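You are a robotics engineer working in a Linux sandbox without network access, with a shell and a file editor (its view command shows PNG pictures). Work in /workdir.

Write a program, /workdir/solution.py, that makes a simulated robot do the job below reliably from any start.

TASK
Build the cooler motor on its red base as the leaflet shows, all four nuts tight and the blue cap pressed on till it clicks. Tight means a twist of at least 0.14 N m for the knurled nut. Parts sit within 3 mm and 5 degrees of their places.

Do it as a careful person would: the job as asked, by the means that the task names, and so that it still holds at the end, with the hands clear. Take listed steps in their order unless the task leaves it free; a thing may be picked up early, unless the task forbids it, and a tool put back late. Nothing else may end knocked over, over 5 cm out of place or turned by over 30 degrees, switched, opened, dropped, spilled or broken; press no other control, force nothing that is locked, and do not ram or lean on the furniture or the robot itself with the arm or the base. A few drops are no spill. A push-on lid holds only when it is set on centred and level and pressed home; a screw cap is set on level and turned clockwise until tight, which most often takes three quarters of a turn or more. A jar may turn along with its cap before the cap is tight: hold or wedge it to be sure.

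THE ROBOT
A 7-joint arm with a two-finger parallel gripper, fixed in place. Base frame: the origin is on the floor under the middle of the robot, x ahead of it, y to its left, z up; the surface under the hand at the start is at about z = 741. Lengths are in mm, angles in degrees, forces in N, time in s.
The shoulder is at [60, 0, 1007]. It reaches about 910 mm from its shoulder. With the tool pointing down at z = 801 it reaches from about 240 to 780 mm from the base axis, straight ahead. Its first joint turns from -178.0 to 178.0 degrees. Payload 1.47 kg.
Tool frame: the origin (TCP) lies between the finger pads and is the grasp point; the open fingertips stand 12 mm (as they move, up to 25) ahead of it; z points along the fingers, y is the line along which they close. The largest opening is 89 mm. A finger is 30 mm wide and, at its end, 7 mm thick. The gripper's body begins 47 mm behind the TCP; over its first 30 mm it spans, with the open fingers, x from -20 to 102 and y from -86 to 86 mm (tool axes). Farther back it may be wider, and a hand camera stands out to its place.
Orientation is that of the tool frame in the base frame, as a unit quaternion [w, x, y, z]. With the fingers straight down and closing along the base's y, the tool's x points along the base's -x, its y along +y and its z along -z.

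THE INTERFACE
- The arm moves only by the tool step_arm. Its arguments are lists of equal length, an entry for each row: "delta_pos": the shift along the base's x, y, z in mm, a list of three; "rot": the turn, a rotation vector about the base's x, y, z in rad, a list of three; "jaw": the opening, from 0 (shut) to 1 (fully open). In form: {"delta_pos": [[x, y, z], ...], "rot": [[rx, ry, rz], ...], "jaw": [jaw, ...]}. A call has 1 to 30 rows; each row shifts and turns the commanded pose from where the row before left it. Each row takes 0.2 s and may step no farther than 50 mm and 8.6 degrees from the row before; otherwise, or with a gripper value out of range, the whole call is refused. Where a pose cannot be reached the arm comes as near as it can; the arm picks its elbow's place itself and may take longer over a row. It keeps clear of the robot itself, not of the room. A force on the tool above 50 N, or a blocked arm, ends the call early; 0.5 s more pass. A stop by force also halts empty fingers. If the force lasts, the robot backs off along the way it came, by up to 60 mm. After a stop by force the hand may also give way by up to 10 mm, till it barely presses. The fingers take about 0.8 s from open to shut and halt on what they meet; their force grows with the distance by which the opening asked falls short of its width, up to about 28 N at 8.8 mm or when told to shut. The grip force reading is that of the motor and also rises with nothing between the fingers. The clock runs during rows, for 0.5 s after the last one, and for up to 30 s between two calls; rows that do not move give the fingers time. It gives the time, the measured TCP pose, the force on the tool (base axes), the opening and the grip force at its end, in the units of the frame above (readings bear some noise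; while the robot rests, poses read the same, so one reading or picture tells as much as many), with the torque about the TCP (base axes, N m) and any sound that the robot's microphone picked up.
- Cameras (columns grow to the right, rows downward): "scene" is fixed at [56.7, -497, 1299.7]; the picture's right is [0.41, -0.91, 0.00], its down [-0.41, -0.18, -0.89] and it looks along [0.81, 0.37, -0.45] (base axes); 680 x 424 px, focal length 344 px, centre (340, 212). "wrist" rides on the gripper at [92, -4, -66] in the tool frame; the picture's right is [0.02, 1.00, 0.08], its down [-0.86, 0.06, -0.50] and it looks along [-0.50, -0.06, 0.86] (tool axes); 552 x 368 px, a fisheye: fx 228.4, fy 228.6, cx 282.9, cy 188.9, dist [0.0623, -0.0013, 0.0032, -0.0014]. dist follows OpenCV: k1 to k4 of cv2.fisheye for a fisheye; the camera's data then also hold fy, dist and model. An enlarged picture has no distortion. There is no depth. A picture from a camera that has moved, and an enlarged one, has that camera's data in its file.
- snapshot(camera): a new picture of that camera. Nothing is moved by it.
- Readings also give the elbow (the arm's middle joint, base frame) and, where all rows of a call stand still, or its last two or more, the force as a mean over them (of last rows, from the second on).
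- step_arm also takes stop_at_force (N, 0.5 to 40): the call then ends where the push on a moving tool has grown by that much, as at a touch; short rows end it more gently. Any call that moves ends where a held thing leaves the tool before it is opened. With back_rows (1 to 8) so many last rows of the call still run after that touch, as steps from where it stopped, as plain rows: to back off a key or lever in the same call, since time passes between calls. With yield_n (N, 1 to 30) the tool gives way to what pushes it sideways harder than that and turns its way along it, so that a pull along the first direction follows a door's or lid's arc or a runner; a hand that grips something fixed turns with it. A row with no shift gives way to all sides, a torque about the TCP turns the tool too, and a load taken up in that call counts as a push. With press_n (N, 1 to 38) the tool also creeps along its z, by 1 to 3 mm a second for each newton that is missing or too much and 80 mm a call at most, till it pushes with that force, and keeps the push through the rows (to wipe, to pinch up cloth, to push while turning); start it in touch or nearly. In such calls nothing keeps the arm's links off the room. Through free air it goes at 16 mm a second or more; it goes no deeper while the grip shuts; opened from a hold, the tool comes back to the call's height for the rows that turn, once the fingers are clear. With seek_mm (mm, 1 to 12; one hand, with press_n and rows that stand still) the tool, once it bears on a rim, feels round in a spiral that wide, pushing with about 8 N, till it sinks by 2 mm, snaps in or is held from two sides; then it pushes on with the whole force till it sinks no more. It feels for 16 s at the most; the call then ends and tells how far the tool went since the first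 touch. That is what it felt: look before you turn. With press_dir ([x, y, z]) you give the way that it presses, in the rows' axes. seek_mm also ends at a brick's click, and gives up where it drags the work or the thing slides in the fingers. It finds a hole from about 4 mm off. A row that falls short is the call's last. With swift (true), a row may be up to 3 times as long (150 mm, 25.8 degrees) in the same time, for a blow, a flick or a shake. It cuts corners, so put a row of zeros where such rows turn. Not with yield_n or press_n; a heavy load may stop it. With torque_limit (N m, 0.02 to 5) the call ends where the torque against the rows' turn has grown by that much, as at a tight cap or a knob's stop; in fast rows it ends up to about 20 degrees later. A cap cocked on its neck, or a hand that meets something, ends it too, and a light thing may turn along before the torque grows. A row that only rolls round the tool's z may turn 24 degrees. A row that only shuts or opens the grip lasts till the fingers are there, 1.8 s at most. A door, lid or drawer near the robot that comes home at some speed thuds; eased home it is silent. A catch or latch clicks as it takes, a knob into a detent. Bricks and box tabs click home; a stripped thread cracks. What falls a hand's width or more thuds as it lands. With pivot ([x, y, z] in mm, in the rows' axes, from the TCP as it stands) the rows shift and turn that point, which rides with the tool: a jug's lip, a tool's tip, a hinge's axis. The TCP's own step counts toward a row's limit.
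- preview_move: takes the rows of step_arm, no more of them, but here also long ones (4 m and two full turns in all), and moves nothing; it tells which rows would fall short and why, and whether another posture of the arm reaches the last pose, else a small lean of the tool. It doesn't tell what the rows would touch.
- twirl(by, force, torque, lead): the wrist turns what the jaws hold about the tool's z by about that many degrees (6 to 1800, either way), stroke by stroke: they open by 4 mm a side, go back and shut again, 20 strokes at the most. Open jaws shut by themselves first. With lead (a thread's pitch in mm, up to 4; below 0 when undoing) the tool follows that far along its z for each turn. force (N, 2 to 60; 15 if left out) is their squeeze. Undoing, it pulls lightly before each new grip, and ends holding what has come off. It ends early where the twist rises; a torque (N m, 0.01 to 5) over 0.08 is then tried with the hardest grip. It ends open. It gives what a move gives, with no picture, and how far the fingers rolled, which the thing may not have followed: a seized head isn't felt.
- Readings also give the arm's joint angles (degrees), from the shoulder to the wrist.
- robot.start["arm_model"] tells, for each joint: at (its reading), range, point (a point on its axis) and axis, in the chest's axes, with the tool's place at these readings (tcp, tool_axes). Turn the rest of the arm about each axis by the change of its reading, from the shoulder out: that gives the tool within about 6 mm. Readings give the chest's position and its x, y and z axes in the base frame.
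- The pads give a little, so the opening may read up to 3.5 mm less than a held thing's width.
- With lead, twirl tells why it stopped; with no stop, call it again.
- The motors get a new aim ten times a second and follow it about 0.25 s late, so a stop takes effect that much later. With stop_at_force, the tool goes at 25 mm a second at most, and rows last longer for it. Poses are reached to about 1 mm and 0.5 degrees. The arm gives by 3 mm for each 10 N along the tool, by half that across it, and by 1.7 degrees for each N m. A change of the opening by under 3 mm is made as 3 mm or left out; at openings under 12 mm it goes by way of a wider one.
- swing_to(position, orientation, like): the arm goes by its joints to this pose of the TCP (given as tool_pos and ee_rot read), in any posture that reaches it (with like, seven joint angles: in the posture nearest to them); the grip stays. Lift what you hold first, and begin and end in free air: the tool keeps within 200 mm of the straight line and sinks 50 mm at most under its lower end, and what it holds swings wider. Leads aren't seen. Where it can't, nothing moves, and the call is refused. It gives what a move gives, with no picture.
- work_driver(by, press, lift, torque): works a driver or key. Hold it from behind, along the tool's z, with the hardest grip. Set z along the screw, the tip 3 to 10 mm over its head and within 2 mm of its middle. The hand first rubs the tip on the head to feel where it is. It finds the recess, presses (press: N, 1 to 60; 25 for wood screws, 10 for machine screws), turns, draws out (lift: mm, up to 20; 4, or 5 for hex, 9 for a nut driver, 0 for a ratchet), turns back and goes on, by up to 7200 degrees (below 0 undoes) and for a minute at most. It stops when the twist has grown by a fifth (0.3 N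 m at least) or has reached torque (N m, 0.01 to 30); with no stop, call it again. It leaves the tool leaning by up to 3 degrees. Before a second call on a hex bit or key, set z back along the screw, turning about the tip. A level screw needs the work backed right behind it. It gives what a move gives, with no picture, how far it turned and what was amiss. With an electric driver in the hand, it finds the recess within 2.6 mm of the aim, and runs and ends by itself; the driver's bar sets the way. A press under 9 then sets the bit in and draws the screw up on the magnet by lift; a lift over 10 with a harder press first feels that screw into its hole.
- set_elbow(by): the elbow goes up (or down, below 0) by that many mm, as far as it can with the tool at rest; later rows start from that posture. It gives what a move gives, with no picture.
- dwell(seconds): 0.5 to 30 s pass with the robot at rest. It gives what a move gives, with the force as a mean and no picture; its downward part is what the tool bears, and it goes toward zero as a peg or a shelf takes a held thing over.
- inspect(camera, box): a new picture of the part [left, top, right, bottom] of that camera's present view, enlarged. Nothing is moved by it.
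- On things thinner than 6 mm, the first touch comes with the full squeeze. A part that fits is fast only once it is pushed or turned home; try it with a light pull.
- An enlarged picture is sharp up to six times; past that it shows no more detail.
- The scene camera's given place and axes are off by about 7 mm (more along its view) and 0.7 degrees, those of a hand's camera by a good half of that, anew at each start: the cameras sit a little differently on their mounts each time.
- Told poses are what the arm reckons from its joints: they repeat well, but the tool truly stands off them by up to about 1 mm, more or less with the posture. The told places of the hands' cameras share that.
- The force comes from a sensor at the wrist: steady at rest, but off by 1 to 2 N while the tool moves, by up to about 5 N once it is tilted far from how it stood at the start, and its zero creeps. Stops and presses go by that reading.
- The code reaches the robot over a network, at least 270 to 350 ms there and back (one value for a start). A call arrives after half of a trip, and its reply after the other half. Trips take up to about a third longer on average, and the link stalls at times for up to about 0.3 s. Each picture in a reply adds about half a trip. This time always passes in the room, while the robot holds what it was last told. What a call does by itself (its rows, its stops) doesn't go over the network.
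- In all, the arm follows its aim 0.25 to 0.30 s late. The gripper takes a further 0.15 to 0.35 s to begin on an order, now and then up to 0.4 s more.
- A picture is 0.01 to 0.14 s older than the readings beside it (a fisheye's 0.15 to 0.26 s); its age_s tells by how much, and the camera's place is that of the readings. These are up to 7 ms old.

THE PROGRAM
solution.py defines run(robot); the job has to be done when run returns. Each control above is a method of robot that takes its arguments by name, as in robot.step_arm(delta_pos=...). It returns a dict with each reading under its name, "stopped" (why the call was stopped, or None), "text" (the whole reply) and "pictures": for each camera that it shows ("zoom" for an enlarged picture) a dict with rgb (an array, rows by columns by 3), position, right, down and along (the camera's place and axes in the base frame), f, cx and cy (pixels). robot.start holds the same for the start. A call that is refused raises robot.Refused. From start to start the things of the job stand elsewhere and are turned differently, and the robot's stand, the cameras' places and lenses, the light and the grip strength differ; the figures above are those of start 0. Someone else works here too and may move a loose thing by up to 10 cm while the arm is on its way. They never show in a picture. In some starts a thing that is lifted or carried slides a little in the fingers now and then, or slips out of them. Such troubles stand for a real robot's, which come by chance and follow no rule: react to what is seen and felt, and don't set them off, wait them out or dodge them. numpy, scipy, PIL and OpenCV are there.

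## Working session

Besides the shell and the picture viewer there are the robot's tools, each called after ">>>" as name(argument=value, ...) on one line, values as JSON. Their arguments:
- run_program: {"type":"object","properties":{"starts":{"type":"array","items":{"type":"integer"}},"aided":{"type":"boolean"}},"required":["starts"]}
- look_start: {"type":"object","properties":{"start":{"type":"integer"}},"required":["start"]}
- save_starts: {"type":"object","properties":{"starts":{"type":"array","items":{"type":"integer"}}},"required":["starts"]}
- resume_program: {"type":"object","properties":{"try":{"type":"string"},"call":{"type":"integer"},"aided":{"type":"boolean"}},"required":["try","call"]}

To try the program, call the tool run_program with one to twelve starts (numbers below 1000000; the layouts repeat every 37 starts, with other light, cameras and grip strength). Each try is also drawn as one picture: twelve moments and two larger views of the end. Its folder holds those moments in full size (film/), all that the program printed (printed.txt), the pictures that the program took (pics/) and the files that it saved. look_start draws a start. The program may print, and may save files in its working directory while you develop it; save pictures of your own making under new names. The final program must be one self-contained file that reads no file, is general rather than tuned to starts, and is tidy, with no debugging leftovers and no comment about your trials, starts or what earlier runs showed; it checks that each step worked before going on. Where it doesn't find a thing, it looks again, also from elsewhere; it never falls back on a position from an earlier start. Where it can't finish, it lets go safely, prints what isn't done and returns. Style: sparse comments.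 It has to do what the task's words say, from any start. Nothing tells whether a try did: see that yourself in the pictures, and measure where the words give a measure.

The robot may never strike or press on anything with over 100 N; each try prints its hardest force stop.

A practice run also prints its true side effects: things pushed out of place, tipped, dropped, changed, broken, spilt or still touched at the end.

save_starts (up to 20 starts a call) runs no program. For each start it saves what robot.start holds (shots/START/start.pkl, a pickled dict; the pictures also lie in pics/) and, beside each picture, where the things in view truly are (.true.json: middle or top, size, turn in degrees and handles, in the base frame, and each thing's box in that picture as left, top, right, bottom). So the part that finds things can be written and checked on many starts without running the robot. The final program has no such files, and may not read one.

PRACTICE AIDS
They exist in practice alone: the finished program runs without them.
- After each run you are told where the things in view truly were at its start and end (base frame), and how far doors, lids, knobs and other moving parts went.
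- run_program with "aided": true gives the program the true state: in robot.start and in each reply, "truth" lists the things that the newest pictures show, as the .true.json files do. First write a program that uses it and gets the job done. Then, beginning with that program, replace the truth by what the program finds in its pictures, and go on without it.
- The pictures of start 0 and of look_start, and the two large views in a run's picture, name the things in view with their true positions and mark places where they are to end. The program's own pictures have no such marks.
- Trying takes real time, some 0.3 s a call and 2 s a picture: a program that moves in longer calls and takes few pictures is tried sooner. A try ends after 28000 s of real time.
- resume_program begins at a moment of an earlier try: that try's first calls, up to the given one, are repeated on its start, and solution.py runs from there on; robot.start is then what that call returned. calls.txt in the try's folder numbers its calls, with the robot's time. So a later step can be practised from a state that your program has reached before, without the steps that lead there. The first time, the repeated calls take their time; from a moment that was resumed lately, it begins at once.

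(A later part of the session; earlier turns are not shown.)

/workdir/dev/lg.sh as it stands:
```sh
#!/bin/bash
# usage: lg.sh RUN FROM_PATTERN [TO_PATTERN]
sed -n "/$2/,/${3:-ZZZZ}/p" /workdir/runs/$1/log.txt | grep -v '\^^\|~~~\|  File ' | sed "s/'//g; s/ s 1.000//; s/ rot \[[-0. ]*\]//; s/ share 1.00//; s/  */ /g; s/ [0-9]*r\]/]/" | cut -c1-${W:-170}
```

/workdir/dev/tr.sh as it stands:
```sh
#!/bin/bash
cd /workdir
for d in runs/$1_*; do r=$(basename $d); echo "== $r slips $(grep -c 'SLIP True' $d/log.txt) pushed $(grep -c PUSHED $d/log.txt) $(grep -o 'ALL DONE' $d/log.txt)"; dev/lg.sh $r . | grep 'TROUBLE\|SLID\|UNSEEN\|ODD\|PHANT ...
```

>>> run_program(starts=[23,24,26,37,38,39,40,41,42,43,44,55], aided=true)

```text
start 23: the program ran to its end; ended at 3632 s after 1798 calls; force stops 1, the hardest at 50 N; side effects: none; picture: runs/028_start23/film.png
truly, at the start (base frame, mm): motor base middle [663.0, 15.0, 786.0], turned -99.0 degrees; sealed bearing middle [783.0, 163.0, 739.0], turned -74.0 degrees; sealed bearing middle [636.0, 296.0, 739.0], turned -124.0 degrees; stud spacer middle [495.0, 207.0, 757.0], turned -81.0 degrees; stud spacer middle [509.0, 173.0, 757.0], turned 22.0 degrees; stud spacer middle [518.0, 150.0, 757.0], turned -95.0 degrees; stud spacer middle [539.0, 121.0, 757.0], turned -85.0 degrees; stud spacer middle [502.0, 253.0, 757.0], turned 83.0 degrees; stud spacer middle [554.0, 220.0, 757.0], turned -125.0 degrees; stud spacer middle [549.0, 156.0, 757.0], turned -84.0 degrees; stud spacer middle [586.0, 125.0, 757.0], turned -64.0 degrees; rewound stator middle [601.0, -152.0, 755.0], turned -86.0 degrees; motor rotor middle [612.0, -309.0, 799.0], turned -84.0 degrees; bearing bracket middle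 [741.0, -127.0, 741.0], turned -65.0 degrees; shaft sleeve middle [666.0, 333.0, 743.0], turned -104.0 degrees; cooling fan middle [733.0, -258.0, 745.0], turned -75.0 degrees
truly, at the end (base frame, mm): motor base middle [662.0, 16.0, 786.0], turned -98.0 degrees; rewound stator middle [663.0, 16.0, 782.0], turned -98.0 degrees; bearing bracket middle [662.0, 16.0, 825.0], turned -8.0 degrees; cooling fan middle [662.0, 16.0, 861.0], turned -54.0 degrees; knurled nut middle [636.0, 52.0, 829.0], turned -82.0 degrees; knurled nut middle [626.0, -11.0, 829.0], turned 159.0 degrees; shaft cap middle [662.0, 16.0, 881.0], turned -91.0 degrees; peg board middle [532.0, 179.0, 744.0], turned -68.0 degrees

start 24: the program ran to its end; ended at 1578 s after 798 calls; force stops 0; side effects: none; picture: runs/028_start24/film.png
truly, at the start (base frame, mm): motor base middle [680.0, 43.0, 796.0], turned -77.0 degrees; sealed bearing middle [761.0, 129.0, 747.0], turned -84.0 degrees; sealed bearing middle [801.0, 196.0, 747.0], turned -64.0 degrees; stud spacer middle [546.0, 270.0, 766.0], turned -87.0 degrees; stud spacer middle [549.0, 240.0, 766.0], turned -8.0 degrees; stud spacer middle [556.0, 200.0, 766.0], turned -73.0 degrees; stud spacer middle [556.0, 124.0, 766.0], turned -75.0 degrees; stud spacer middle [629.0, 257.0, 766.0], turned 94.0 degrees; stud spacer middle [595.0, 236.0, 766.0], turned -111.0 degrees; stud spacer middle [588.0, 183.0, 766.0], turned 105.0 degrees; stud spacer middle [573.0, 147.0, 766.0], turned -81.0 degrees; rewound stator middle [552.0, -89.0, 764.0], turned -70.0 degrees; motor rotor middle [655.0, -228.0, 809.0], turned -89.0 degrees; bearing bracket middle [769.0, -141.0, 749.0], turned -104.0 degrees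; shaft sleeve middle [813.0, 254.0, 751.0], turned -85.0 degrees; cooling fan middle [819.0, -276.0, 753.0], turned -92.0 degrees
truly, at the end (base frame, mm): motor base middle [680.0, 43.0, 796.0], turned -77.0 degrees; sealed bearing middle [801.0, 196.0, 747.0], turned -64.0 degrees; stud spacer middle [655.0, 4.0, 815.0], turned -83.0 degrees; stud spacer middle [705.0, 82.0, 815.0], turned -78.0 degrees; stud spacer middle [641.0, 68.0, 815.0], turned -177.0 degrees; stud spacer middle [720.0, 18.0, 815.0], turned -96.0 degrees; rewound stator middle [680.0, 43.0, 792.0], turned -77.0 degrees; motor rotor middle [679.0, 43.0, 830.0], turned -55.0 degrees; bearing bracket middle [698.0, -220.0, 760.0], turned -114.0 degrees; shaft sleeve middle [813.0, 254.0, 751.0], turned -85.0 degrees; cooling fan middle [819.0, -276.0, 753.0], turned -92.0 degrees; knurled nut middle [698.0, 140.0, 748.0], turned -94.0 degrees; knurled nut middle [700.0, 178.0, 748.0], turned -100.0 degrees; knurled nut middle [678.0, 223.0, 748.0], turned -110.0 degrees; knurled nut middle [670.0, 320.0, 748.0], turned -68.0 degrees; shaft cap middle [757.0, 208.0, 751.0], turned -125.0 degrees

start 26: the program ran to its end; ended at 3121 s after 1493 calls; force stops 0; side effects: none; picture: runs/028_start26/film.png
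truly, at the start (base frame, mm): motor base middle [685.0, -11.0, 795.0], turned -97.0 degrees; sealed bearing middle [818.0, 159.0, 748.0], turned -130.0 degrees; sealed bearing middle [635.0, 110.0, 748.0], turned -60.0 degrees; stud spacer middle [413.0, 254.0, 766.0], turned -136.0 degrees; stud spacer middle [436.0, 218.0, 766.0], turned -24.0 degrees; stud spacer middle [455.0, 203.0, 766.0], turned 26.0 degrees; stud spacer middle [449.0, 161.0, 766.0], turned -1.0 degrees; stud spacer middle [447.0, 279.0, 766.0], turned 122.0 degrees; stud spacer middle [466.0, 257.0, 766.0], turned 113.0 degrees; stud spacer middle [492.0, 192.0, 766.0], turned 97.0 degrees; stud spacer middle [514.0, 157.0, 766.0], turned 47.0 degrees; rewound stator middle [558.0, -103.0, 764.0], turned -76.0 degrees; motor rotor middle [498.0, -220.0, 808.0], turned 32.0 degrees; bearing bracket middle [710.0, -150.0, 750.0], turned -75.0 degrees; shaft sleeve middle [752.0, 286.0, 752.0], turned -83.0 degrees; cooling fan middle [633.0, -297.0, 754.0], turned -97.0 degrees
truly, at the end (base frame, mm): motor base middle [685.0, -11.0, 795.0], turned -97.0 degrees; stud spacer middle [658.0, 24.0, 812.0], turned 102.0 degrees; stud spacer middle [712.0, -46.0, 812.0], turned -55.0 degrees; stud spacer middle [650.0, -38.0, 769.0], turned 121.0 degrees; stud spacer middle [650.0, -38.0, 812.0], turned 38.0 degrees; stud spacer middle [712.0, -46.0, 769.0], turned 105.0 degrees; rewound stator middle [685.0, -11.0, 791.0], turned -97.0 degrees; motor rotor middle [685.0, -11.0, 826.0], turned 51.0 degrees; bearing bracket middle [685.0, -11.0, 832.0], turned -7.0 degrees; cooling fan middle [686.0, -11.0, 869.0], turned -97.0 degrees; knurled nut middle [658.0, 24.0, 837.0], turned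 -56.0 degrees; knurled nut middle [650.0, -38.0, 837.0], turned -129.0 degrees; knurled nut middle [712.0, -46.0, 837.0], turned -10.0 degrees; shaft cap middle [685.0, -11.0, 888.0], turned -157.0 degrees; rotor block middle [497.0, -220.0, 752.0], turned -99.0 degrees; peg board middle [465.0, 219.0, 753.0], turned -69.0 degrees

start 37: the program ran to its end; ended at 1194 s after 530 calls; force stops 0; side effects: wm spacer1 was dropped, not set down; picture: runs/028_start37/film.png
truly, at the start (base frame, mm): motor base middle [597.0, -34.0, 793.0], turned -88.0 degrees; sealed bearing middle [785.0, 108.0, 746.0], turned -67.0 degrees; sealed bearing middle [722.0, 193.0, 746.0], turned -78.0 degrees; stud spacer middle [576.0, 204.0, 764.0], turned -118.0 degrees; stud spacer middle [550.0, 153.0, 764.0], turned 134.0 degrees; stud spacer middle [573.0, 112.0, 764.0], turned -122.0 degrees; stud spacer middle [546.0, 93.0, 764.0], turned 80.0 degrees; stud spacer middle [600.0, 196.0, 764.0], turned 86.0 degrees; stud spacer middle [623.0, 168.0, 764.0], turned 132.0 degrees; stud spacer middle [601.0, 108.0, 764.0], turned 9.0 degrees; stud spacer middle [599.0, 78.0, 764.0], turned 132.0 degrees; rewound stator middle [531.0, -167.0, 762.0], turned -93.0 degrees; motor rotor middle [522.0, -324.0, 806.0], turned -114.0 degrees; bearing bracket middle [673.0, -199.0, 748.0], turned -123.0 degrees; shaft sleeve middle [751.0, 147.0, 750.0], turned -81.0 degrees; cooling fan middle [672.0, -339.0, 751.0], turned -68.0 degrees
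truly, at the end (base frame, mm): motor base middle [598.0, -34.0, 793.0], turned -89.0 degrees; sealed bearing middle [785.0, 108.0, 746.0], turned -67.0 degrees; stud spacer middle [576.0, 204.0, 764.0], turned -118.0 degrees; stud spacer middle [687.0, -35.0, 747.0], turned 66.0 degrees; stud spacer middle [600.0, 196.0, 764.0], turned 86.0 degrees; stud spacer middle [601.0, 108.0, 764.0], turned 9.0 degrees; rewound stator middle [598.0, -35.0, 789.0], turned -89.0 degrees; motor rotor middle [613.0, -40.0, 835.0], turned -79.0 degrees; bearing bracket middle [673.0, -199.0, 748.0], turned -123.0 degrees; shaft sleeve middle [751.0, 147.0, 750.0], turned -81.0 degrees; cooling fan middle [672.0, -339.0, 751.0], turned -68.0 degrees; knurled nut middle [691.0, 287.0, 747.0], turned -74.0 degrees; knurled nut middle [715.0, 127.0, 747.0], turned -103.0 degrees; knurled nut middle [689.0, 57.0, 747.0], turned -87.0 degrees; knurled nut middle [741.0, 43.0, 747.0], turned -67.0 degrees; shaft cap middle [727.0, -26.0, 750.0], turned -95.0 degrees

start 38: the program ran to its end; ended at 2226 s after 1091 calls; force stops 0; side effects: none; picture: runs/028_start38/film.png
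truly, at the start (base frame, mm): motor base middle [606.0, -10.0, 795.0], turned -92.0 degrees; sealed bearing middle [790.0, 80.0, 748.0], turned -96.0 degrees; sealed bearing middle [721.0, 239.0, 748.0], turned -72.0 degrees; stud spacer middle [591.0, 227.0, 766.0], turned -148.0 degrees; stud spacer middle [583.0, 200.0, 766.0], turned -143.0 degrees; stud spacer middle [571.0, 122.0, 766.0], turned -133.0 degrees; stud spacer middle [586.0, 102.0, 766.0], turned 175.0 degrees; stud spacer middle [626.0, 231.0, 766.0], turned 17.0 degrees; stud spacer middle [622.0, 192.0, 766.0], turned -137.0 degrees; stud spacer middle [609.0, 152.0, 766.0], turned 134.0 degrees; stud spacer middle [638.0, 105.0, 766.0], turned -107.0 degrees; rewound stator middle [471.0, -82.0, 764.0], turned -81.0 degrees; motor rotor middle [604.0, -361.0, 760.0], turned -121.0 degrees; bearing bracket middle [688.0, -221.0, 750.0], turned -92.0 degrees; shaft sleeve middle [727.0, 121.0, 752.0], turned -78.0 degrees; cooling fan middle [779.0, -322.0, 754.0], turned -81.0 degrees
truly, at the end (base frame, mm): motor base middle [606.0, -10.0, 795.0], turned -92.0 degrees; sealed bearing middle [606.0, -10.0, 838.0], turned -75.0 degrees; stud spacer middle [572.0, -41.0, 814.0], turned 177.0 degrees; stud spacer middle [575.0, 24.0, 814.0], turned -155.0 degrees; stud spacer middle [574.0, 24.0, 769.0], turned 15.0 degrees; rewound stator middle [605.0, -9.0, 791.0], turned -2.0 degrees; motor rotor middle [606.0, -9.0, 828.0], turned 24.0 degrees; bearing bracket middle [606.0, -10.0, 834.0], turned -92.0 degrees; shaft sleeve middle [627.0, 60.0, 755.0], turned -168.0 degrees; cooling fan middle [779.0, -322.0, 754.0], turned -81.0 degrees; knurled nut middle [636.0, -43.0, 839.0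], turned 55.0 degrees; knurled nut middle [575.0, 24.0, 839.0], turned 171.0 degrees; knurled nut middle [572.0, -40.0, 839.0], turned -169.0 degrees; knurled nut middle [639.0, 21.0, 839.0], turned 45.0 degrees; shaft cap middle [684.0, 140.0, 752.0], turned -76.0 degrees; peg board middle [603.0, 160.0, 753.0], turned -93.0 degrees

start 39: the program ran to its end; ended at 1433 s after 626 calls; force stops 0; side effects: none; picture: runs/028_start39/film.png
truly, at the start (base frame, mm): motor base middle [641.0, -14.0, 791.0], turned -119.0 degrees; sealed bearing middle [740.0, 70.0, 742.0], turned -89.0 degrees; sealed bearing middle [811.0, 125.0, 742.0], turned -79.0 degrees; stud spacer middle [467.0, 232.0, 761.0], turned -68.0 degrees; stud spacer middle [468.0, 192.0, 761.0], turned 148.0 degrees; stud spacer middle [471.0, 166.0, 761.0], turned -115.0 degrees; stud spacer middle [477.0, 124.0, 761.0], turned -98.0 degrees; stud spacer middle [515.0, 245.0, 761.0], turned -11.0 degrees; stud spacer middle [542.0, 207.0, 761.0], turned 164.0 degrees; stud spacer middle [511.0, 145.0, 761.0], turned 179.0 degrees; stud spacer middle [511.0, 109.0, 761.0], turned -55.0 degrees; rewound stator middle [557.0, -206.0, 758.0], turned -104.0 degrees; motor rotor middle [582.0, -355.0, 805.0], turned -83.0 degrees; bearing bracket middle [710.0, -193.0, 744.0], turned -73.0 degrees; shaft sleeve middle [689.0, 154.0, 746.0], turned -99.0 degrees; cooling fan middle [793.0, -332.0, 748.0], turned -92.0 degrees
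truly, at the end (base frame, mm): motor base middle [641.0, -14.0, 791.0], turned -119.0 degrees; sealed bearing middle [641.0, -14.0, 761.0], turned -144.0 degrees; sealed bearing middle [811.0, 125.0, 742.0], turned -79.0 degrees; stud spacer middle [468.0, 192.0, 761.0], turned 148.0 degrees; stud spacer middle [471.0, 166.0, 761.0], turned -115.0 degrees; stud spacer middle [477.0, 124.0, 761.0], turned -98.0 degrees; stud spacer middle [785.0, -112.0, 743.0], turned 56.0 degrees; stud spacer middle [629.0, 31.0, 764.0], turned 131.0 degrees; stud spacer middle [596.0, -26.0, 764.0], turned -59.0 degrees; rewound stator middle [642.0, -14.0, 787.0], turned -119.0 degrees; motor rotor middle [567.0, -395.0, 761.0], turned -158.0 degrees; bearing bracket middle [710.0, -193.0, 744.0], turned -73.0 degrees; shaft sleeve middle [689.0, 154.0, 746.0], turned -99.0 degrees; cooling fan middle [793.0, -332.0, 748.0], turned -92.0 degrees; knurled nut middle [713.0, 256.0, 743.0], turned -113.0 degrees; knurled nut middle [744.0, 124.0, 743.0], turned -120.0 degrees

start 40: the program ran to its end; ended at 2899 s after 1406 calls; force stops 0; side effects: none; picture: runs/028_start40/film.png
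truly, at the start (base frame, mm): motor base middle [595.0, -3.0, 790.0], turned -80.0 degrees; sealed bearing middle [755.0, 12.0, 745.0], turned -78.0 degrees; sealed bearing middle [780.0, 80.0, 745.0], turned -103.0 degrees; stud spacer middle [554.0, 270.0, 762.0], turned 144.0 degrees; stud spacer middle [558.0, 238.0, 762.0], turned -119.0 degrees; stud spacer middle [554.0, 191.0, 762.0], turned -23.0 degrees; stud spacer middle [557.0, 144.0, 762.0], turned 39.0 degrees; stud spacer middle [587.0, 256.0, 762.0], turned -101.0 degrees; stud spacer middle [596.0, 195.0, 762.0], turned 126.0 degrees; stud spacer middle [587.0, 167.0, 762.0], turned -141.0 degrees; stud spacer middle [597.0, 140.0, 762.0], turned -48.0 degrees; rewound stator middle [485.0, -161.0, 760.0], turned -49.0 degrees; motor rotor middle [621.0, -309.0, 804.0], turned 152.0 degrees; bearing bracket middle [714.0, -344.0, 747.0], turned -87.0 degrees; shaft sleeve middle [656.0, 229.0, 748.0], turned -75.0 degrees; cooling fan middle [754.0, -153.0, 750.0], turned -64.0 degrees
truly, at the end (base frame, mm): motor base middle [595.0, -3.0, 790.0], turned -80.0 degrees; rewound stator middle [595.0, -3.0, 787.0], turned 10.0 degrees; motor rotor middle [595.0, -3.0, 821.0], turned 115.0 degrees; bearing bracket middle [595.0, -2.0, 828.0], turned -80.0 degrees; cooling fan middle [594.0, -3.0, 863.0], turned -36.0 degrees; knurled nut middle [570.0, -39.0, 832.0], turned 45.0 degrees; knurled nut middle [559.0, 22.0, 832.0], turned -26.0 degrees; shaft cap middle [595.0, -3.0, 883.0], turned -123.0 degrees; peg board middle [581.0, 200.0, 749.0], turned -86.0 degrees

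start 41: the program ran to its end; ended at 2540 s after 1324 calls; force stops 0; side effects: none; picture: runs/028_start41/film.png
truly, at the start (base frame, mm): motor base middle [665.0, 37.0, 800.0], turned -92.0 degrees; sealed bearing middle [691.0, 133.0, 754.0], turned -96.0 degrees; sealed bearing middle [701.0, 207.0, 754.0], turned -86.0 degrees; stud spacer middle [506.0, 253.0, 772.0], turned -141.0 degrees; stud spacer middle [520.0, 230.0, 772.0], turned -160.0 degrees; stud spacer middle [530.0, 164.0, 772.0], turned -160.0 degrees; stud spacer middle [534.0, 137.0, 772.0], turned -58.0 degrees; stud spacer middle [543.0, 286.0, 772.0], turned 139.0 degrees; stud spacer middle [543.0, 221.0, 772.0], turned 10.0 degrees; stud spacer middle [552.0, 199.0, 772.0], turned -2.0 degrees; stud spacer middle [555.0, 156.0, 772.0], turned -27.0 degrees; rewound stator middle [521.0, -137.0, 769.0], turned -94.0 degrees; motor rotor middle [505.0, -258.0, 813.0], turned -72.0 degrees; bearing bracket middle [678.0, -317.0, 756.0], turned -83.0 degrees; shaft sleeve middle [748.0, 248.0, 757.0], turned -109.0 degrees; cooling fan middle [766.0, -128.0, 759.0], turned -79.0 degrees
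truly, at the end (base frame, mm): motor base middle [666.0, 38.0, 800.0], turned -92.0 degrees; stud spacer middle [696.0, 6.0, 774.0], turned -19.0 degrees; stud spacer middle [634.0, 8.0, 817.0], turned -2.0 degrees; stud spacer middle [634.0, 7.0, 774.0], turned 16.0 degrees; stud spacer middle [696.0, 6.0, 817.0], turned -132.0 degrees; rewound stator middle [666.0, 38.0, 796.0], turned -92.0 degrees; motor rotor middle [666.0, 38.0, 831.0], turned -44.0 degrees; bearing bracket middle [666.0, 38.0, 837.0], turned -2.0 degrees; cooling fan middle [667.0, 38.0, 873.0], turned -92.0 degrees; knurled nut middle [696.0, 6.0, 842.0], turned 12.0 degrees; knurled nut middle [636.0, 70.0, 842.0], turned -21.0 degrees; knurled nut middle [634.0, 8.0, 842.0], turned 90.0 degrees; shaft cap middle [666.0, 38.0, 892.0], turned -81.0 degrees; peg board middle [535.0, 208.0, 758.0], turned -83.0 degrees; rotor block middle [504.0, -257.0, 757.0], turned -72.0 degrees

start 42: the program ran to its end; ended at 2220 s after 1105 calls; force stops 0; side effects: none; picture: runs/028_start42/film.png
truly, at the start (base frame, mm): motor base middle [615.0, -31.0, 793.0], turned -108.0 degrees; sealed bearing middle [742.0, 88.0, 746.0], turned -96.0 degrees; sealed bearing middle [761.0, 147.0, 746.0], turned -67.0 degrees; stud spacer middle [548.0, 220.0, 764.0], turned 67.0 degrees; stud spacer middle [519.0, 193.0, 764.0], turned -113.0 degrees; stud spacer middle [475.0, 155.0, 764.0], turned 109.0 degrees; stud spacer middle [468.0, 104.0, 764.0], turned -14.0 degrees; stud spacer middle [583.0, 163.0, 764.0], turned 110.0 degrees; stud spacer middle [558.0, 155.0, 764.0], turned -10.0 degrees; stud spacer middle [489.0, 116.0, 764.0], turned -128.0 degrees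; stud spacer middle [494.0, 71.0, 764.0], turned 125.0 degrees; rewound stator middle [475.0, -122.0, 762.0], turned -74.0 degrees; motor rotor middle [450.0, -268.0, 807.0], turned 57.0 degrees; bearing bracket middle [753.0, -139.0, 748.0], turned -57.0 degrees; shaft sleeve middle [676.0, 224.0, 750.0], turned -72.0 degrees; cooling fan middle [783.0, -329.0, 752.0], turned -81.0 degrees
truly, at the end (base frame, mm): motor base middle [615.0, -31.0, 793.0], turned -108.0 degrees; rewound stator middle [615.0, -31.0, 789.0], turned -108.0 degrees; motor rotor middle [615.0, -31.0, 825.0], turned 73.0 degrees; bearing bracket middle [615.0, -31.0, 831.0], turned -18.0 degrees; cooling fan middle [615.0, -31.0, 868.0], turned -63.0 degrees; knurled nut middle [595.0, 9.0, 836.0], turned 28.0 degrees; knurled nut middle [575.0, -52.0, 836.0], turned 102.0 degrees; shaft cap middle [615.0, -31.0, 888.0], turned -152.0 degrees; peg board middle [517.0, 148.0, 751.0], turned -137.0 degrees; rotor block middle [449.0, -268.0, 750.0], turned -45.0 degrees

start 43: the program ran to its end; ended at 868 s after 373 calls; force stops 0; side effects: none; picture: runs/028_start43/film.png
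truly, at the start (base frame, mm): motor base middle [616.0, -76.0, 783.0], turned -94.0 degrees; sealed bearing middle [754.0, 53.0, 736.0], turned -98.0 degrees; sealed bearing middle [773.0, 166.0, 736.0], turned -110.0 degrees; stud spacer middle [593.0, 161.0, 754.0], turned -115.0 degrees; stud spacer middle [549.0, 131.0, 754.0], turned 38.0 degrees; stud spacer middle [556.0, 100.0, 754.0], turned 18.0 degrees; stud spacer middle [508.0, 58.0, 754.0], turned 127.0 degrees; stud spacer middle [632.0, 148.0, 754.0], turned 66.0 degrees; stud spacer middle [604.0, 102.0, 754.0], turned 137.0 degrees; stud spacer middle [570.0, 76.0, 754.0], turned 145.0 degrees; stud spacer middle [571.0, 25.0, 754.0], turned 61.0 degrees; rewound stator middle [510.0, -215.0, 752.0], turned -133.0 degrees; motor rotor middle [602.0, -412.0, 748.0], turned -139.0 degrees; bearing bracket middle [819.0, -315.0, 738.0], turned -102.0 degrees; shaft sleeve middle [826.0, 229.0, 740.0], turned -110.0 degrees; cooling fan middle [640.0, -249.0, 742.0], turned -69.0 degrees
truly, at the end (base frame, mm): motor base middle [616.0, -76.0, 783.0], turned -94.0 degrees; sealed bearing middle [616.0, -76.0, 754.0], turned -107.0 degrees; sealed bearing middle [773.0, 166.0, 736.0], turned -110.0 degrees; stud spacer middle [549.0, 131.0, 754.0], turned 38.0 degrees; stud spacer middle [556.0, 100.0, 754.0], turned 18.0 degrees; stud spacer middle [570.0, 76.0, 754.0], turned 145.0 degrees; stud spacer middle [571.0, 25.0, 754.0], turned 61.0 degrees; rewound stator middle [616.0, -76.0, 779.0], turned -94.0 degrees; motor rotor middle [645.0, -401.0, 748.0], turned -124.0 degrees; bearing bracket middle [819.0, -315.0, 738.0], turned -102.0 degrees; shaft sleeve middle [826.0, 229.0, 740.0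], turned -110.0 degrees; cooling fan middle [640.0, -249.0, 742.0], turned -69.0 degrees; knurled nut middle [749.0, -5.0, 737.0], turned -124.0 degrees; knurled nut middle [678.0, 71.0, 737.0], turned -95.0 degrees; knurled nut middle [690.0, 127.0, 737.0], turned -91.0 degrees; knurled nut middle [703.0, 211.0, 737.0], turned -89.0 degrees

start 44: the program ran to its end; ended at 2882 s after 1434 calls; force stops 0; side effects: wm spacer2 was dropped, not set down; picture: runs/028_start44/film.png
truly, at the start (base frame, mm): motor base middle [597.0, -114.0, 801.0], turned -69.0 degrees; sealed bearing middle [800.0, -31.0, 754.0], turned -75.0 degrees; sealed bearing middle [795.0, 62.0, 754.0], turned -123.0 degrees; stud spacer middle [492.0, 188.0, 772.0], turned 159.0 degrees; stud spacer middle [534.0, 151.0, 772.0], turned 115.0 degrees; stud spacer middle [566.0, 125.0, 772.0], turned 140.0 degrees; stud spacer middle [586.0, 81.0, 772.0], turned 86.0 degrees; stud spacer middle [547.0, 233.0, 772.0], turned -4.0 degrees; stud spacer middle [558.0, 180.0, 772.0], turned -77.0 degrees; stud spacer middle [591.0, 174.0, 772.0], turned 7.0 degrees; stud spacer middle [599.0, 110.0, 772.0], turned 19.0 degrees; rewound stator middle [638.0, -251.0, 770.0], turned -84.0 degrees; motor rotor middle [514.0, -360.0, 814.0], turned 178.0 degrees; bearing bracket middle [743.0, -236.0, 756.0], turned -74.0 degrees; shaft sleeve middle [734.0, 77.0, 758.0], turned -90.0 degrees; cooling fan middle [625.0, -389.0, 760.0], turned -105.0 degrees
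truly, at the end (base frame, mm): motor base middle [597.0, -115.0, 801.0], turned -70.0 degrees; sealed bearing middle [597.0, -115.0, 843.0], turned -72.0 degrees; stud spacer middle [556.0, -96.0, 819.0], turned 108.0 degrees; stud spacer middle [578.0, -155.0, 819.0], turned 59.0 degrees; stud spacer middle [615.0, -74.0, 819.0], turned 111.0 degrees; stud spacer middle [578.0, -155.0, 775.0], turned -85.0 degrees; stud spacer middle [556.0, -96.0, 775.0], turned -97.0 degrees; stud spacer middle [637.0, -133.0, 819.0], turned -42.0 degrees; rewound stator middle [597.0, -115.0, 797.0], turned -70.0 degrees; motor rotor middle [597.0, -114.0, 832.0], turned -123.0 degrees; bearing bracket middle [597.0, -115.0, 839.0], turned -70.0 degrees; shaft sleeve middle [734.0, 77.0, 758.0], turned -90.0 degrees; cooling fan middle [625.0, -390.0, 760.0], turned -101.0 degrees; knurled nut middle [845.0, -93.0, 758.0], turned -9.0 degrees; knurled nut middle [615.0, -74.0, 843.0], turned 116.0 degrees; knurled nut middle [578.0, -155.0, 843.0], turned 10.0 degrees

start 55: the program ran to its end; ended at 2666 s after 1415 calls; force stops 0; side effects: none; picture: runs/028_start55/film.png
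truly, at the start (base frame, mm): motor base middle [607.0, 21.0, 795.0], turned -99.0 degrees; sealed bearing middle [753.0, 58.0, 748.0], turned -63.0 degrees; sealed bearing middle [754.0, 203.0, 748.0], turned -70.0 degrees; stud spacer middle [437.0, 260.0, 766.0], turned -64.0 degrees; stud spacer middle [451.0, 218.0, 766.0], turned -177.0 degrees; stud spacer middle [447.0, 177.0, 766.0], turned -138.0 degrees; stud spacer middle [463.0, 155.0, 766.0], turned -21.0 degrees; stud spacer middle [490.0, 291.0, 766.0], turned -86.0 degrees; stud spacer middle [490.0, 243.0, 766.0], turned 6.0 degrees; stud spacer middle [481.0, 205.0, 766.0], turned -168.0 degrees; stud spacer middle [529.0, 173.0, 766.0], turned -68.0 degrees; rewound stator middle [508.0, -125.0, 764.0], turned -110.0 degrees; motor rotor middle [580.0, -215.0, 807.0], turned -79.0 degrees; bearing bracket middle [759.0, -203.0, 750.0], turned -61.0 degrees; shaft sleeve middle [645.0, 330.0, 752.0], turned -68.0 degrees; cooling fan middle [759.0, -46.0, 754.0], turned -77.0 degrees
truly, at the end (base frame, mm): motor base middle [607.0, 22.0, 795.0], turned -99.0 degrees; stud spacer middle [633.0, -14.0, 813.0], turned 171.0 degrees; stud spacer middle [581.0, 58.0, 813.0], turned -10.0 degrees; stud spacer middle [633.0, -14.0, 769.0], turned -73.0 degrees; stud spacer middle [571.0, -4.0, 769.0], turned -5.0 degrees; stud spacer middle [571.0, -4.0, 813.0], turned 42.0 degrees; rewound stator middle [607.0, 22.0, 791.0], turned -9.0 degrees; motor rotor middle [607.0, 22.0, 826.0], turned -64.0 degrees; bearing bracket middle [607.0, 22.0, 832.0], turned -9.0 degrees; shaft sleeve middle [607.0, 22.0, 850.0], turned -154.0 degrees; cooling fan middle [607.0, 22.0, 869.0], turned -97.0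 degrees; knurled nut middle [571.0, -4.0, 837.0], turned -111.0 degrees; knurled nut middle [633.0, -14.0, 837.0], turned 91.0 degrees; shaft cap middle [631.0, 371.0, 752.0], turned -67.0 degrees; peg board middle [481.0, 212.0, 753.0], turned -79.0 degrees; rotor block middle [540.0, -259.0, 752.0], turned -64.0 degrees
```

```bash
cd /workdir; dev/tr.sh 028
```

```text
== 028_start23 slips 19 pushed 13 ALL DONE
[276] UNSEEN spacer [574. 92.] level 12 tilt 117 from base [ 62. 100.]
[276] UNSEEN spacer [508. 240.] level 16 tilt 90 from base [197. 188.]
[276] PHANTOM spacer [568. 109. 757.] 0 0.552
[276] PHANTOM spacer [571. 93. 740.] 90 0.718
[279] TROUBLE the spacer is not where it was
[302] UNSEEN spacer [574. 92.] level 12 tilt 117 from base [62. 99.]
[302] PHANTOM spacer [571. 93. 740.] 90 0.706
[440] UNSEEN spacer [574. 92.] level 12 tilt 117 from base [63. 98.]
[440] PHANTOM spacer [574. 90. 740.] 90 0.77
[853] * {stopped: stopped in row 2: the force on the tool passed its limit at 50 N (the }
[1293] TROUBLE the cap is not where it was
[1373] TROUBLE the cap does not find its guide
[1376] SLID [-4.18 -0.67 0.56] [ -0. -40.35 0. ] 0.409 0.242
[1460] TROUBLE the cap is not on its guide
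[1556] TROUBLE no cap is found within reach
== 028_start24 slips 6 pushed 2 
[122] UNSEEN spacer [546. 270.] level 24 tilt 0 from base [-78. 242.]
[122] UNSEEN spacer [549. 240.] level 24 tilt 0 from base [-82. 213.]
[122] UNSEEN spacer [556. 200.] level 24 tilt 0 from base [-83. 174.]
[122] UNSEEN spacer [556. 124.] level 24 tilt 0 from base [-100. 103.]
[122] UNSEEN spacer [629. 257.] level 24 tilt 0 from base [ -3. 212.]
[122] UNSEEN spacer [595. 236.] level 24 tilt 0 from base [-39. 200.]
[122] UNSEEN spacer [588. 183.] level 24 tilt 0 from base [-57. 151.]
[122] UNSEEN spacer [573. 147.] level 24 tilt 0 from base [-79. 121.]
[122] PHANTOM spacer [547. 271. 756.] 0 0.957
[122] PHANTOM spacer [550. 240. 756.] 0 0.912
[122] PHANTOM spacer [557. 199. 756.] 0 0.891
[122] PHANTOM spacer [557. 129. 756.] 0 0.871
[122] PHANTOM spacer [575. 144. 756.] 0 0.831
[122] PHANTOM spacer [590. 182. 756.] 0 0.793
[122] PHANTOM spacer [632. 257. 756.] 0 0.793
[122] PHANTOM spacer [598. 236. 756.] 0 0.782
[134] SLID [ 0.09 -0.04 2.22] [ 0.08 -0.81 0. ] 0.88 0.877
[178] TROUBLE something is in the way of the spacer
[283] PHANTOM spacer [558. 120. 756.] 0 0.879
[560] UNSEEN bracket [ 700. -218.] level 18 tilt 12 from base [ -37. -250.]
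[560] PHANTOM bracket [ 699. -218. 750.] 0 0.601
[566] TROUBLE something is in the way of the bracket
[588] UNSEEN bracket [ 701. -219.] level 18 tilt 12 from base [ -36. -251.]
[588] PHANTOM bracket [ 700. -217. 750.] 0 0.606
[632] UNSEEN bracket [ 699. -219.] level 18 tilt 12 from base [ -38. -251.]
[632] TROUBLE no bracket is found within reach
[655] PHANTOM bracket [ 698. -217. 750.] 0 0.595
[683] UNSEEN bracket [ 700. -220.] level 17 tilt 12 from base [ -38. -252.]
[683] PHANTOM bracket [ 700. -220. 750.] 0 0.602
[690] TROUBLE the bracket is not where it was
[728] UNSEEN bracket [ 700. -220.] level 17 tilt 11 from base [ -38. -252.]
[751] PHANTOM bracket [ 699. -219. 750.] 0 0.609
[796] UNSEEN bracket [ 698. -220.] level 18 tilt 11 from base [ -39. -251.]
[796] TROUBLE given up: no bracket is found within reach
== 028_start26 slips 11 pushed 5 ALL DONE
[234] UNSEEN spacer [625. -27.] level 26 tilt 0 from base [-24. 58.]
[234] PHANTOM spacer [621. -26. 756.] 0 0.869
[290] UNSEEN spacer [625. -27.] level 26 tilt 0 from base [-24. 59.]
[290] PHANTOM spacer [622. -29. 756.] 0 0.886
[344] UNSEEN spacer [626. -27.] level 26 tilt 0 from base [-24. 58.]
[344] PHANTOM spacer [623. -27. 756.] 0 0.879
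[417] PHANTOM spacer [623. -29. 756.] 0 0.885
[452] PHANTOM spacer [623. -26. 756.] 0 0.888
[487] TROUBLE the spacer is not where it was
[511] PHANTOM spacer [622. -29. 756.] 0 0.882
[719] TROUBLE the spacer is not on its guide
[790] TROUBLE no spacer is found within reach
[851] PHANTOM spacer [622. -29. 756.] 0 0.879
[882] PHANTOM spacer [623. -27. 756.] 0 0.873
== 028_start37 slips 6 pushed 0 
[272] UNSEEN spacer [687. -35.] level 7 tilt 90 from base [88. -4.]
[404] UNSEEN rotor [613. -40.] level 95 tilt 24 from base [15. -6.]
[415] TROUBLE the rotor is not on its guide
[452] UNSEEN rotor [613. -40.] level 95 tilt 24 from base [14. -6.]
[452] TROUBLE no rotor is found within reach
[490] UNSEEN spacer [687. -35.] level 7 tilt 90 from base [88. -3.]
[528] TROUBLE given up: no rotor is found within reach
== 028_start38 slips 9 pushed 2 
[329] SLID [-1.48 -0.54 1.55] [-0.05 0.17 0. ] 0.434 0.439
[356] TROUBLE the rotor is not where it was
[1041] ODD sleeve [627. 60.] level 12 tilt 46 from base [18. 69.]
[1041] TROUBLE no sleeve is found within reach
[1089] TROUBLE given up: no sleeve is found within reach
== 028_start39 slips 5 pushed 4 
[371] UNSEEN rotor [ 574. -179.] level 19 tilt 100 from base [-170. -21.]
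[382] TROUBLE the rotor is not on its guide
[451] UNSEEN rotor [ 577. -410.] level 25 tilt 90 from base [-363. -133.]
[451] PHANTOM rotor [ 579. -411. 753.] 100 0.548
[459] TROUBLE the arm does not reach its goal
[482] UNSEEN rotor [ 572. -401.] level 25 tilt 89 from base [-357. -124.]
[482] PHANTOM rotor [ 574. -406. 753.] 100 0.536
[529] UNSEEN rotor [ 570. -394.] level 25 tilt 89 from base [-353. -119.]
[529] TROUBLE no rotor is found within reach
[551] UNSEEN rotor [ 570. -394.] level 25 tilt 89 from base [-352. -119.]
[551] PHANTOM rotor [ 572. -398. 753.] 100 0.553
[573] PHANTOM rotor [ 573. -398. 753.] 100 0.54
[624] UNSEEN rotor [ 567. -395.] level 25 tilt 89 from base [-354. -117.]
[624] TROUBLE given up: no rotor is found within reach
== 028_start40 slips 17 pushed 1 ALL DONE
[388] TROUBLE the rotor is not where it was
== 028_start41 slips 14 pushed 4 ALL DONE
== 028_start42 slips 15 pushed 1 ALL DONE
== 028_start43 slips 2 pushed 2 
[261] UNSEEN rotor [ 649. -392.] level 17 tilt 100 from base [-315. -57.]
[261] TROUBLE no rotor is found within reach
[371] UNSEEN rotor [ 645. -401.] level 17 tilt 100 from base [-325. -53.]
[371] TROUBLE given up: no rotor is found within reach
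== 028_start44 slips 19 pushed 3 
[908] SLID [ 0.1 -0.01 -0.03] [ 0.01 0.08 -0. ] 0.5 0.78
[1387] TROUBLE no nut is found within reach
[1432] TROUBLE given up: no nut is found within reach
== 028_start55 slips 12 pushed 3 
[526] TROUBLE the bracket is not where it was
[795] SLID [-0.07 0.05 0.03] [ 0. 0.01 -0. ] 0.692 0.93
[1096] TROUBLE the base is not where it was
```

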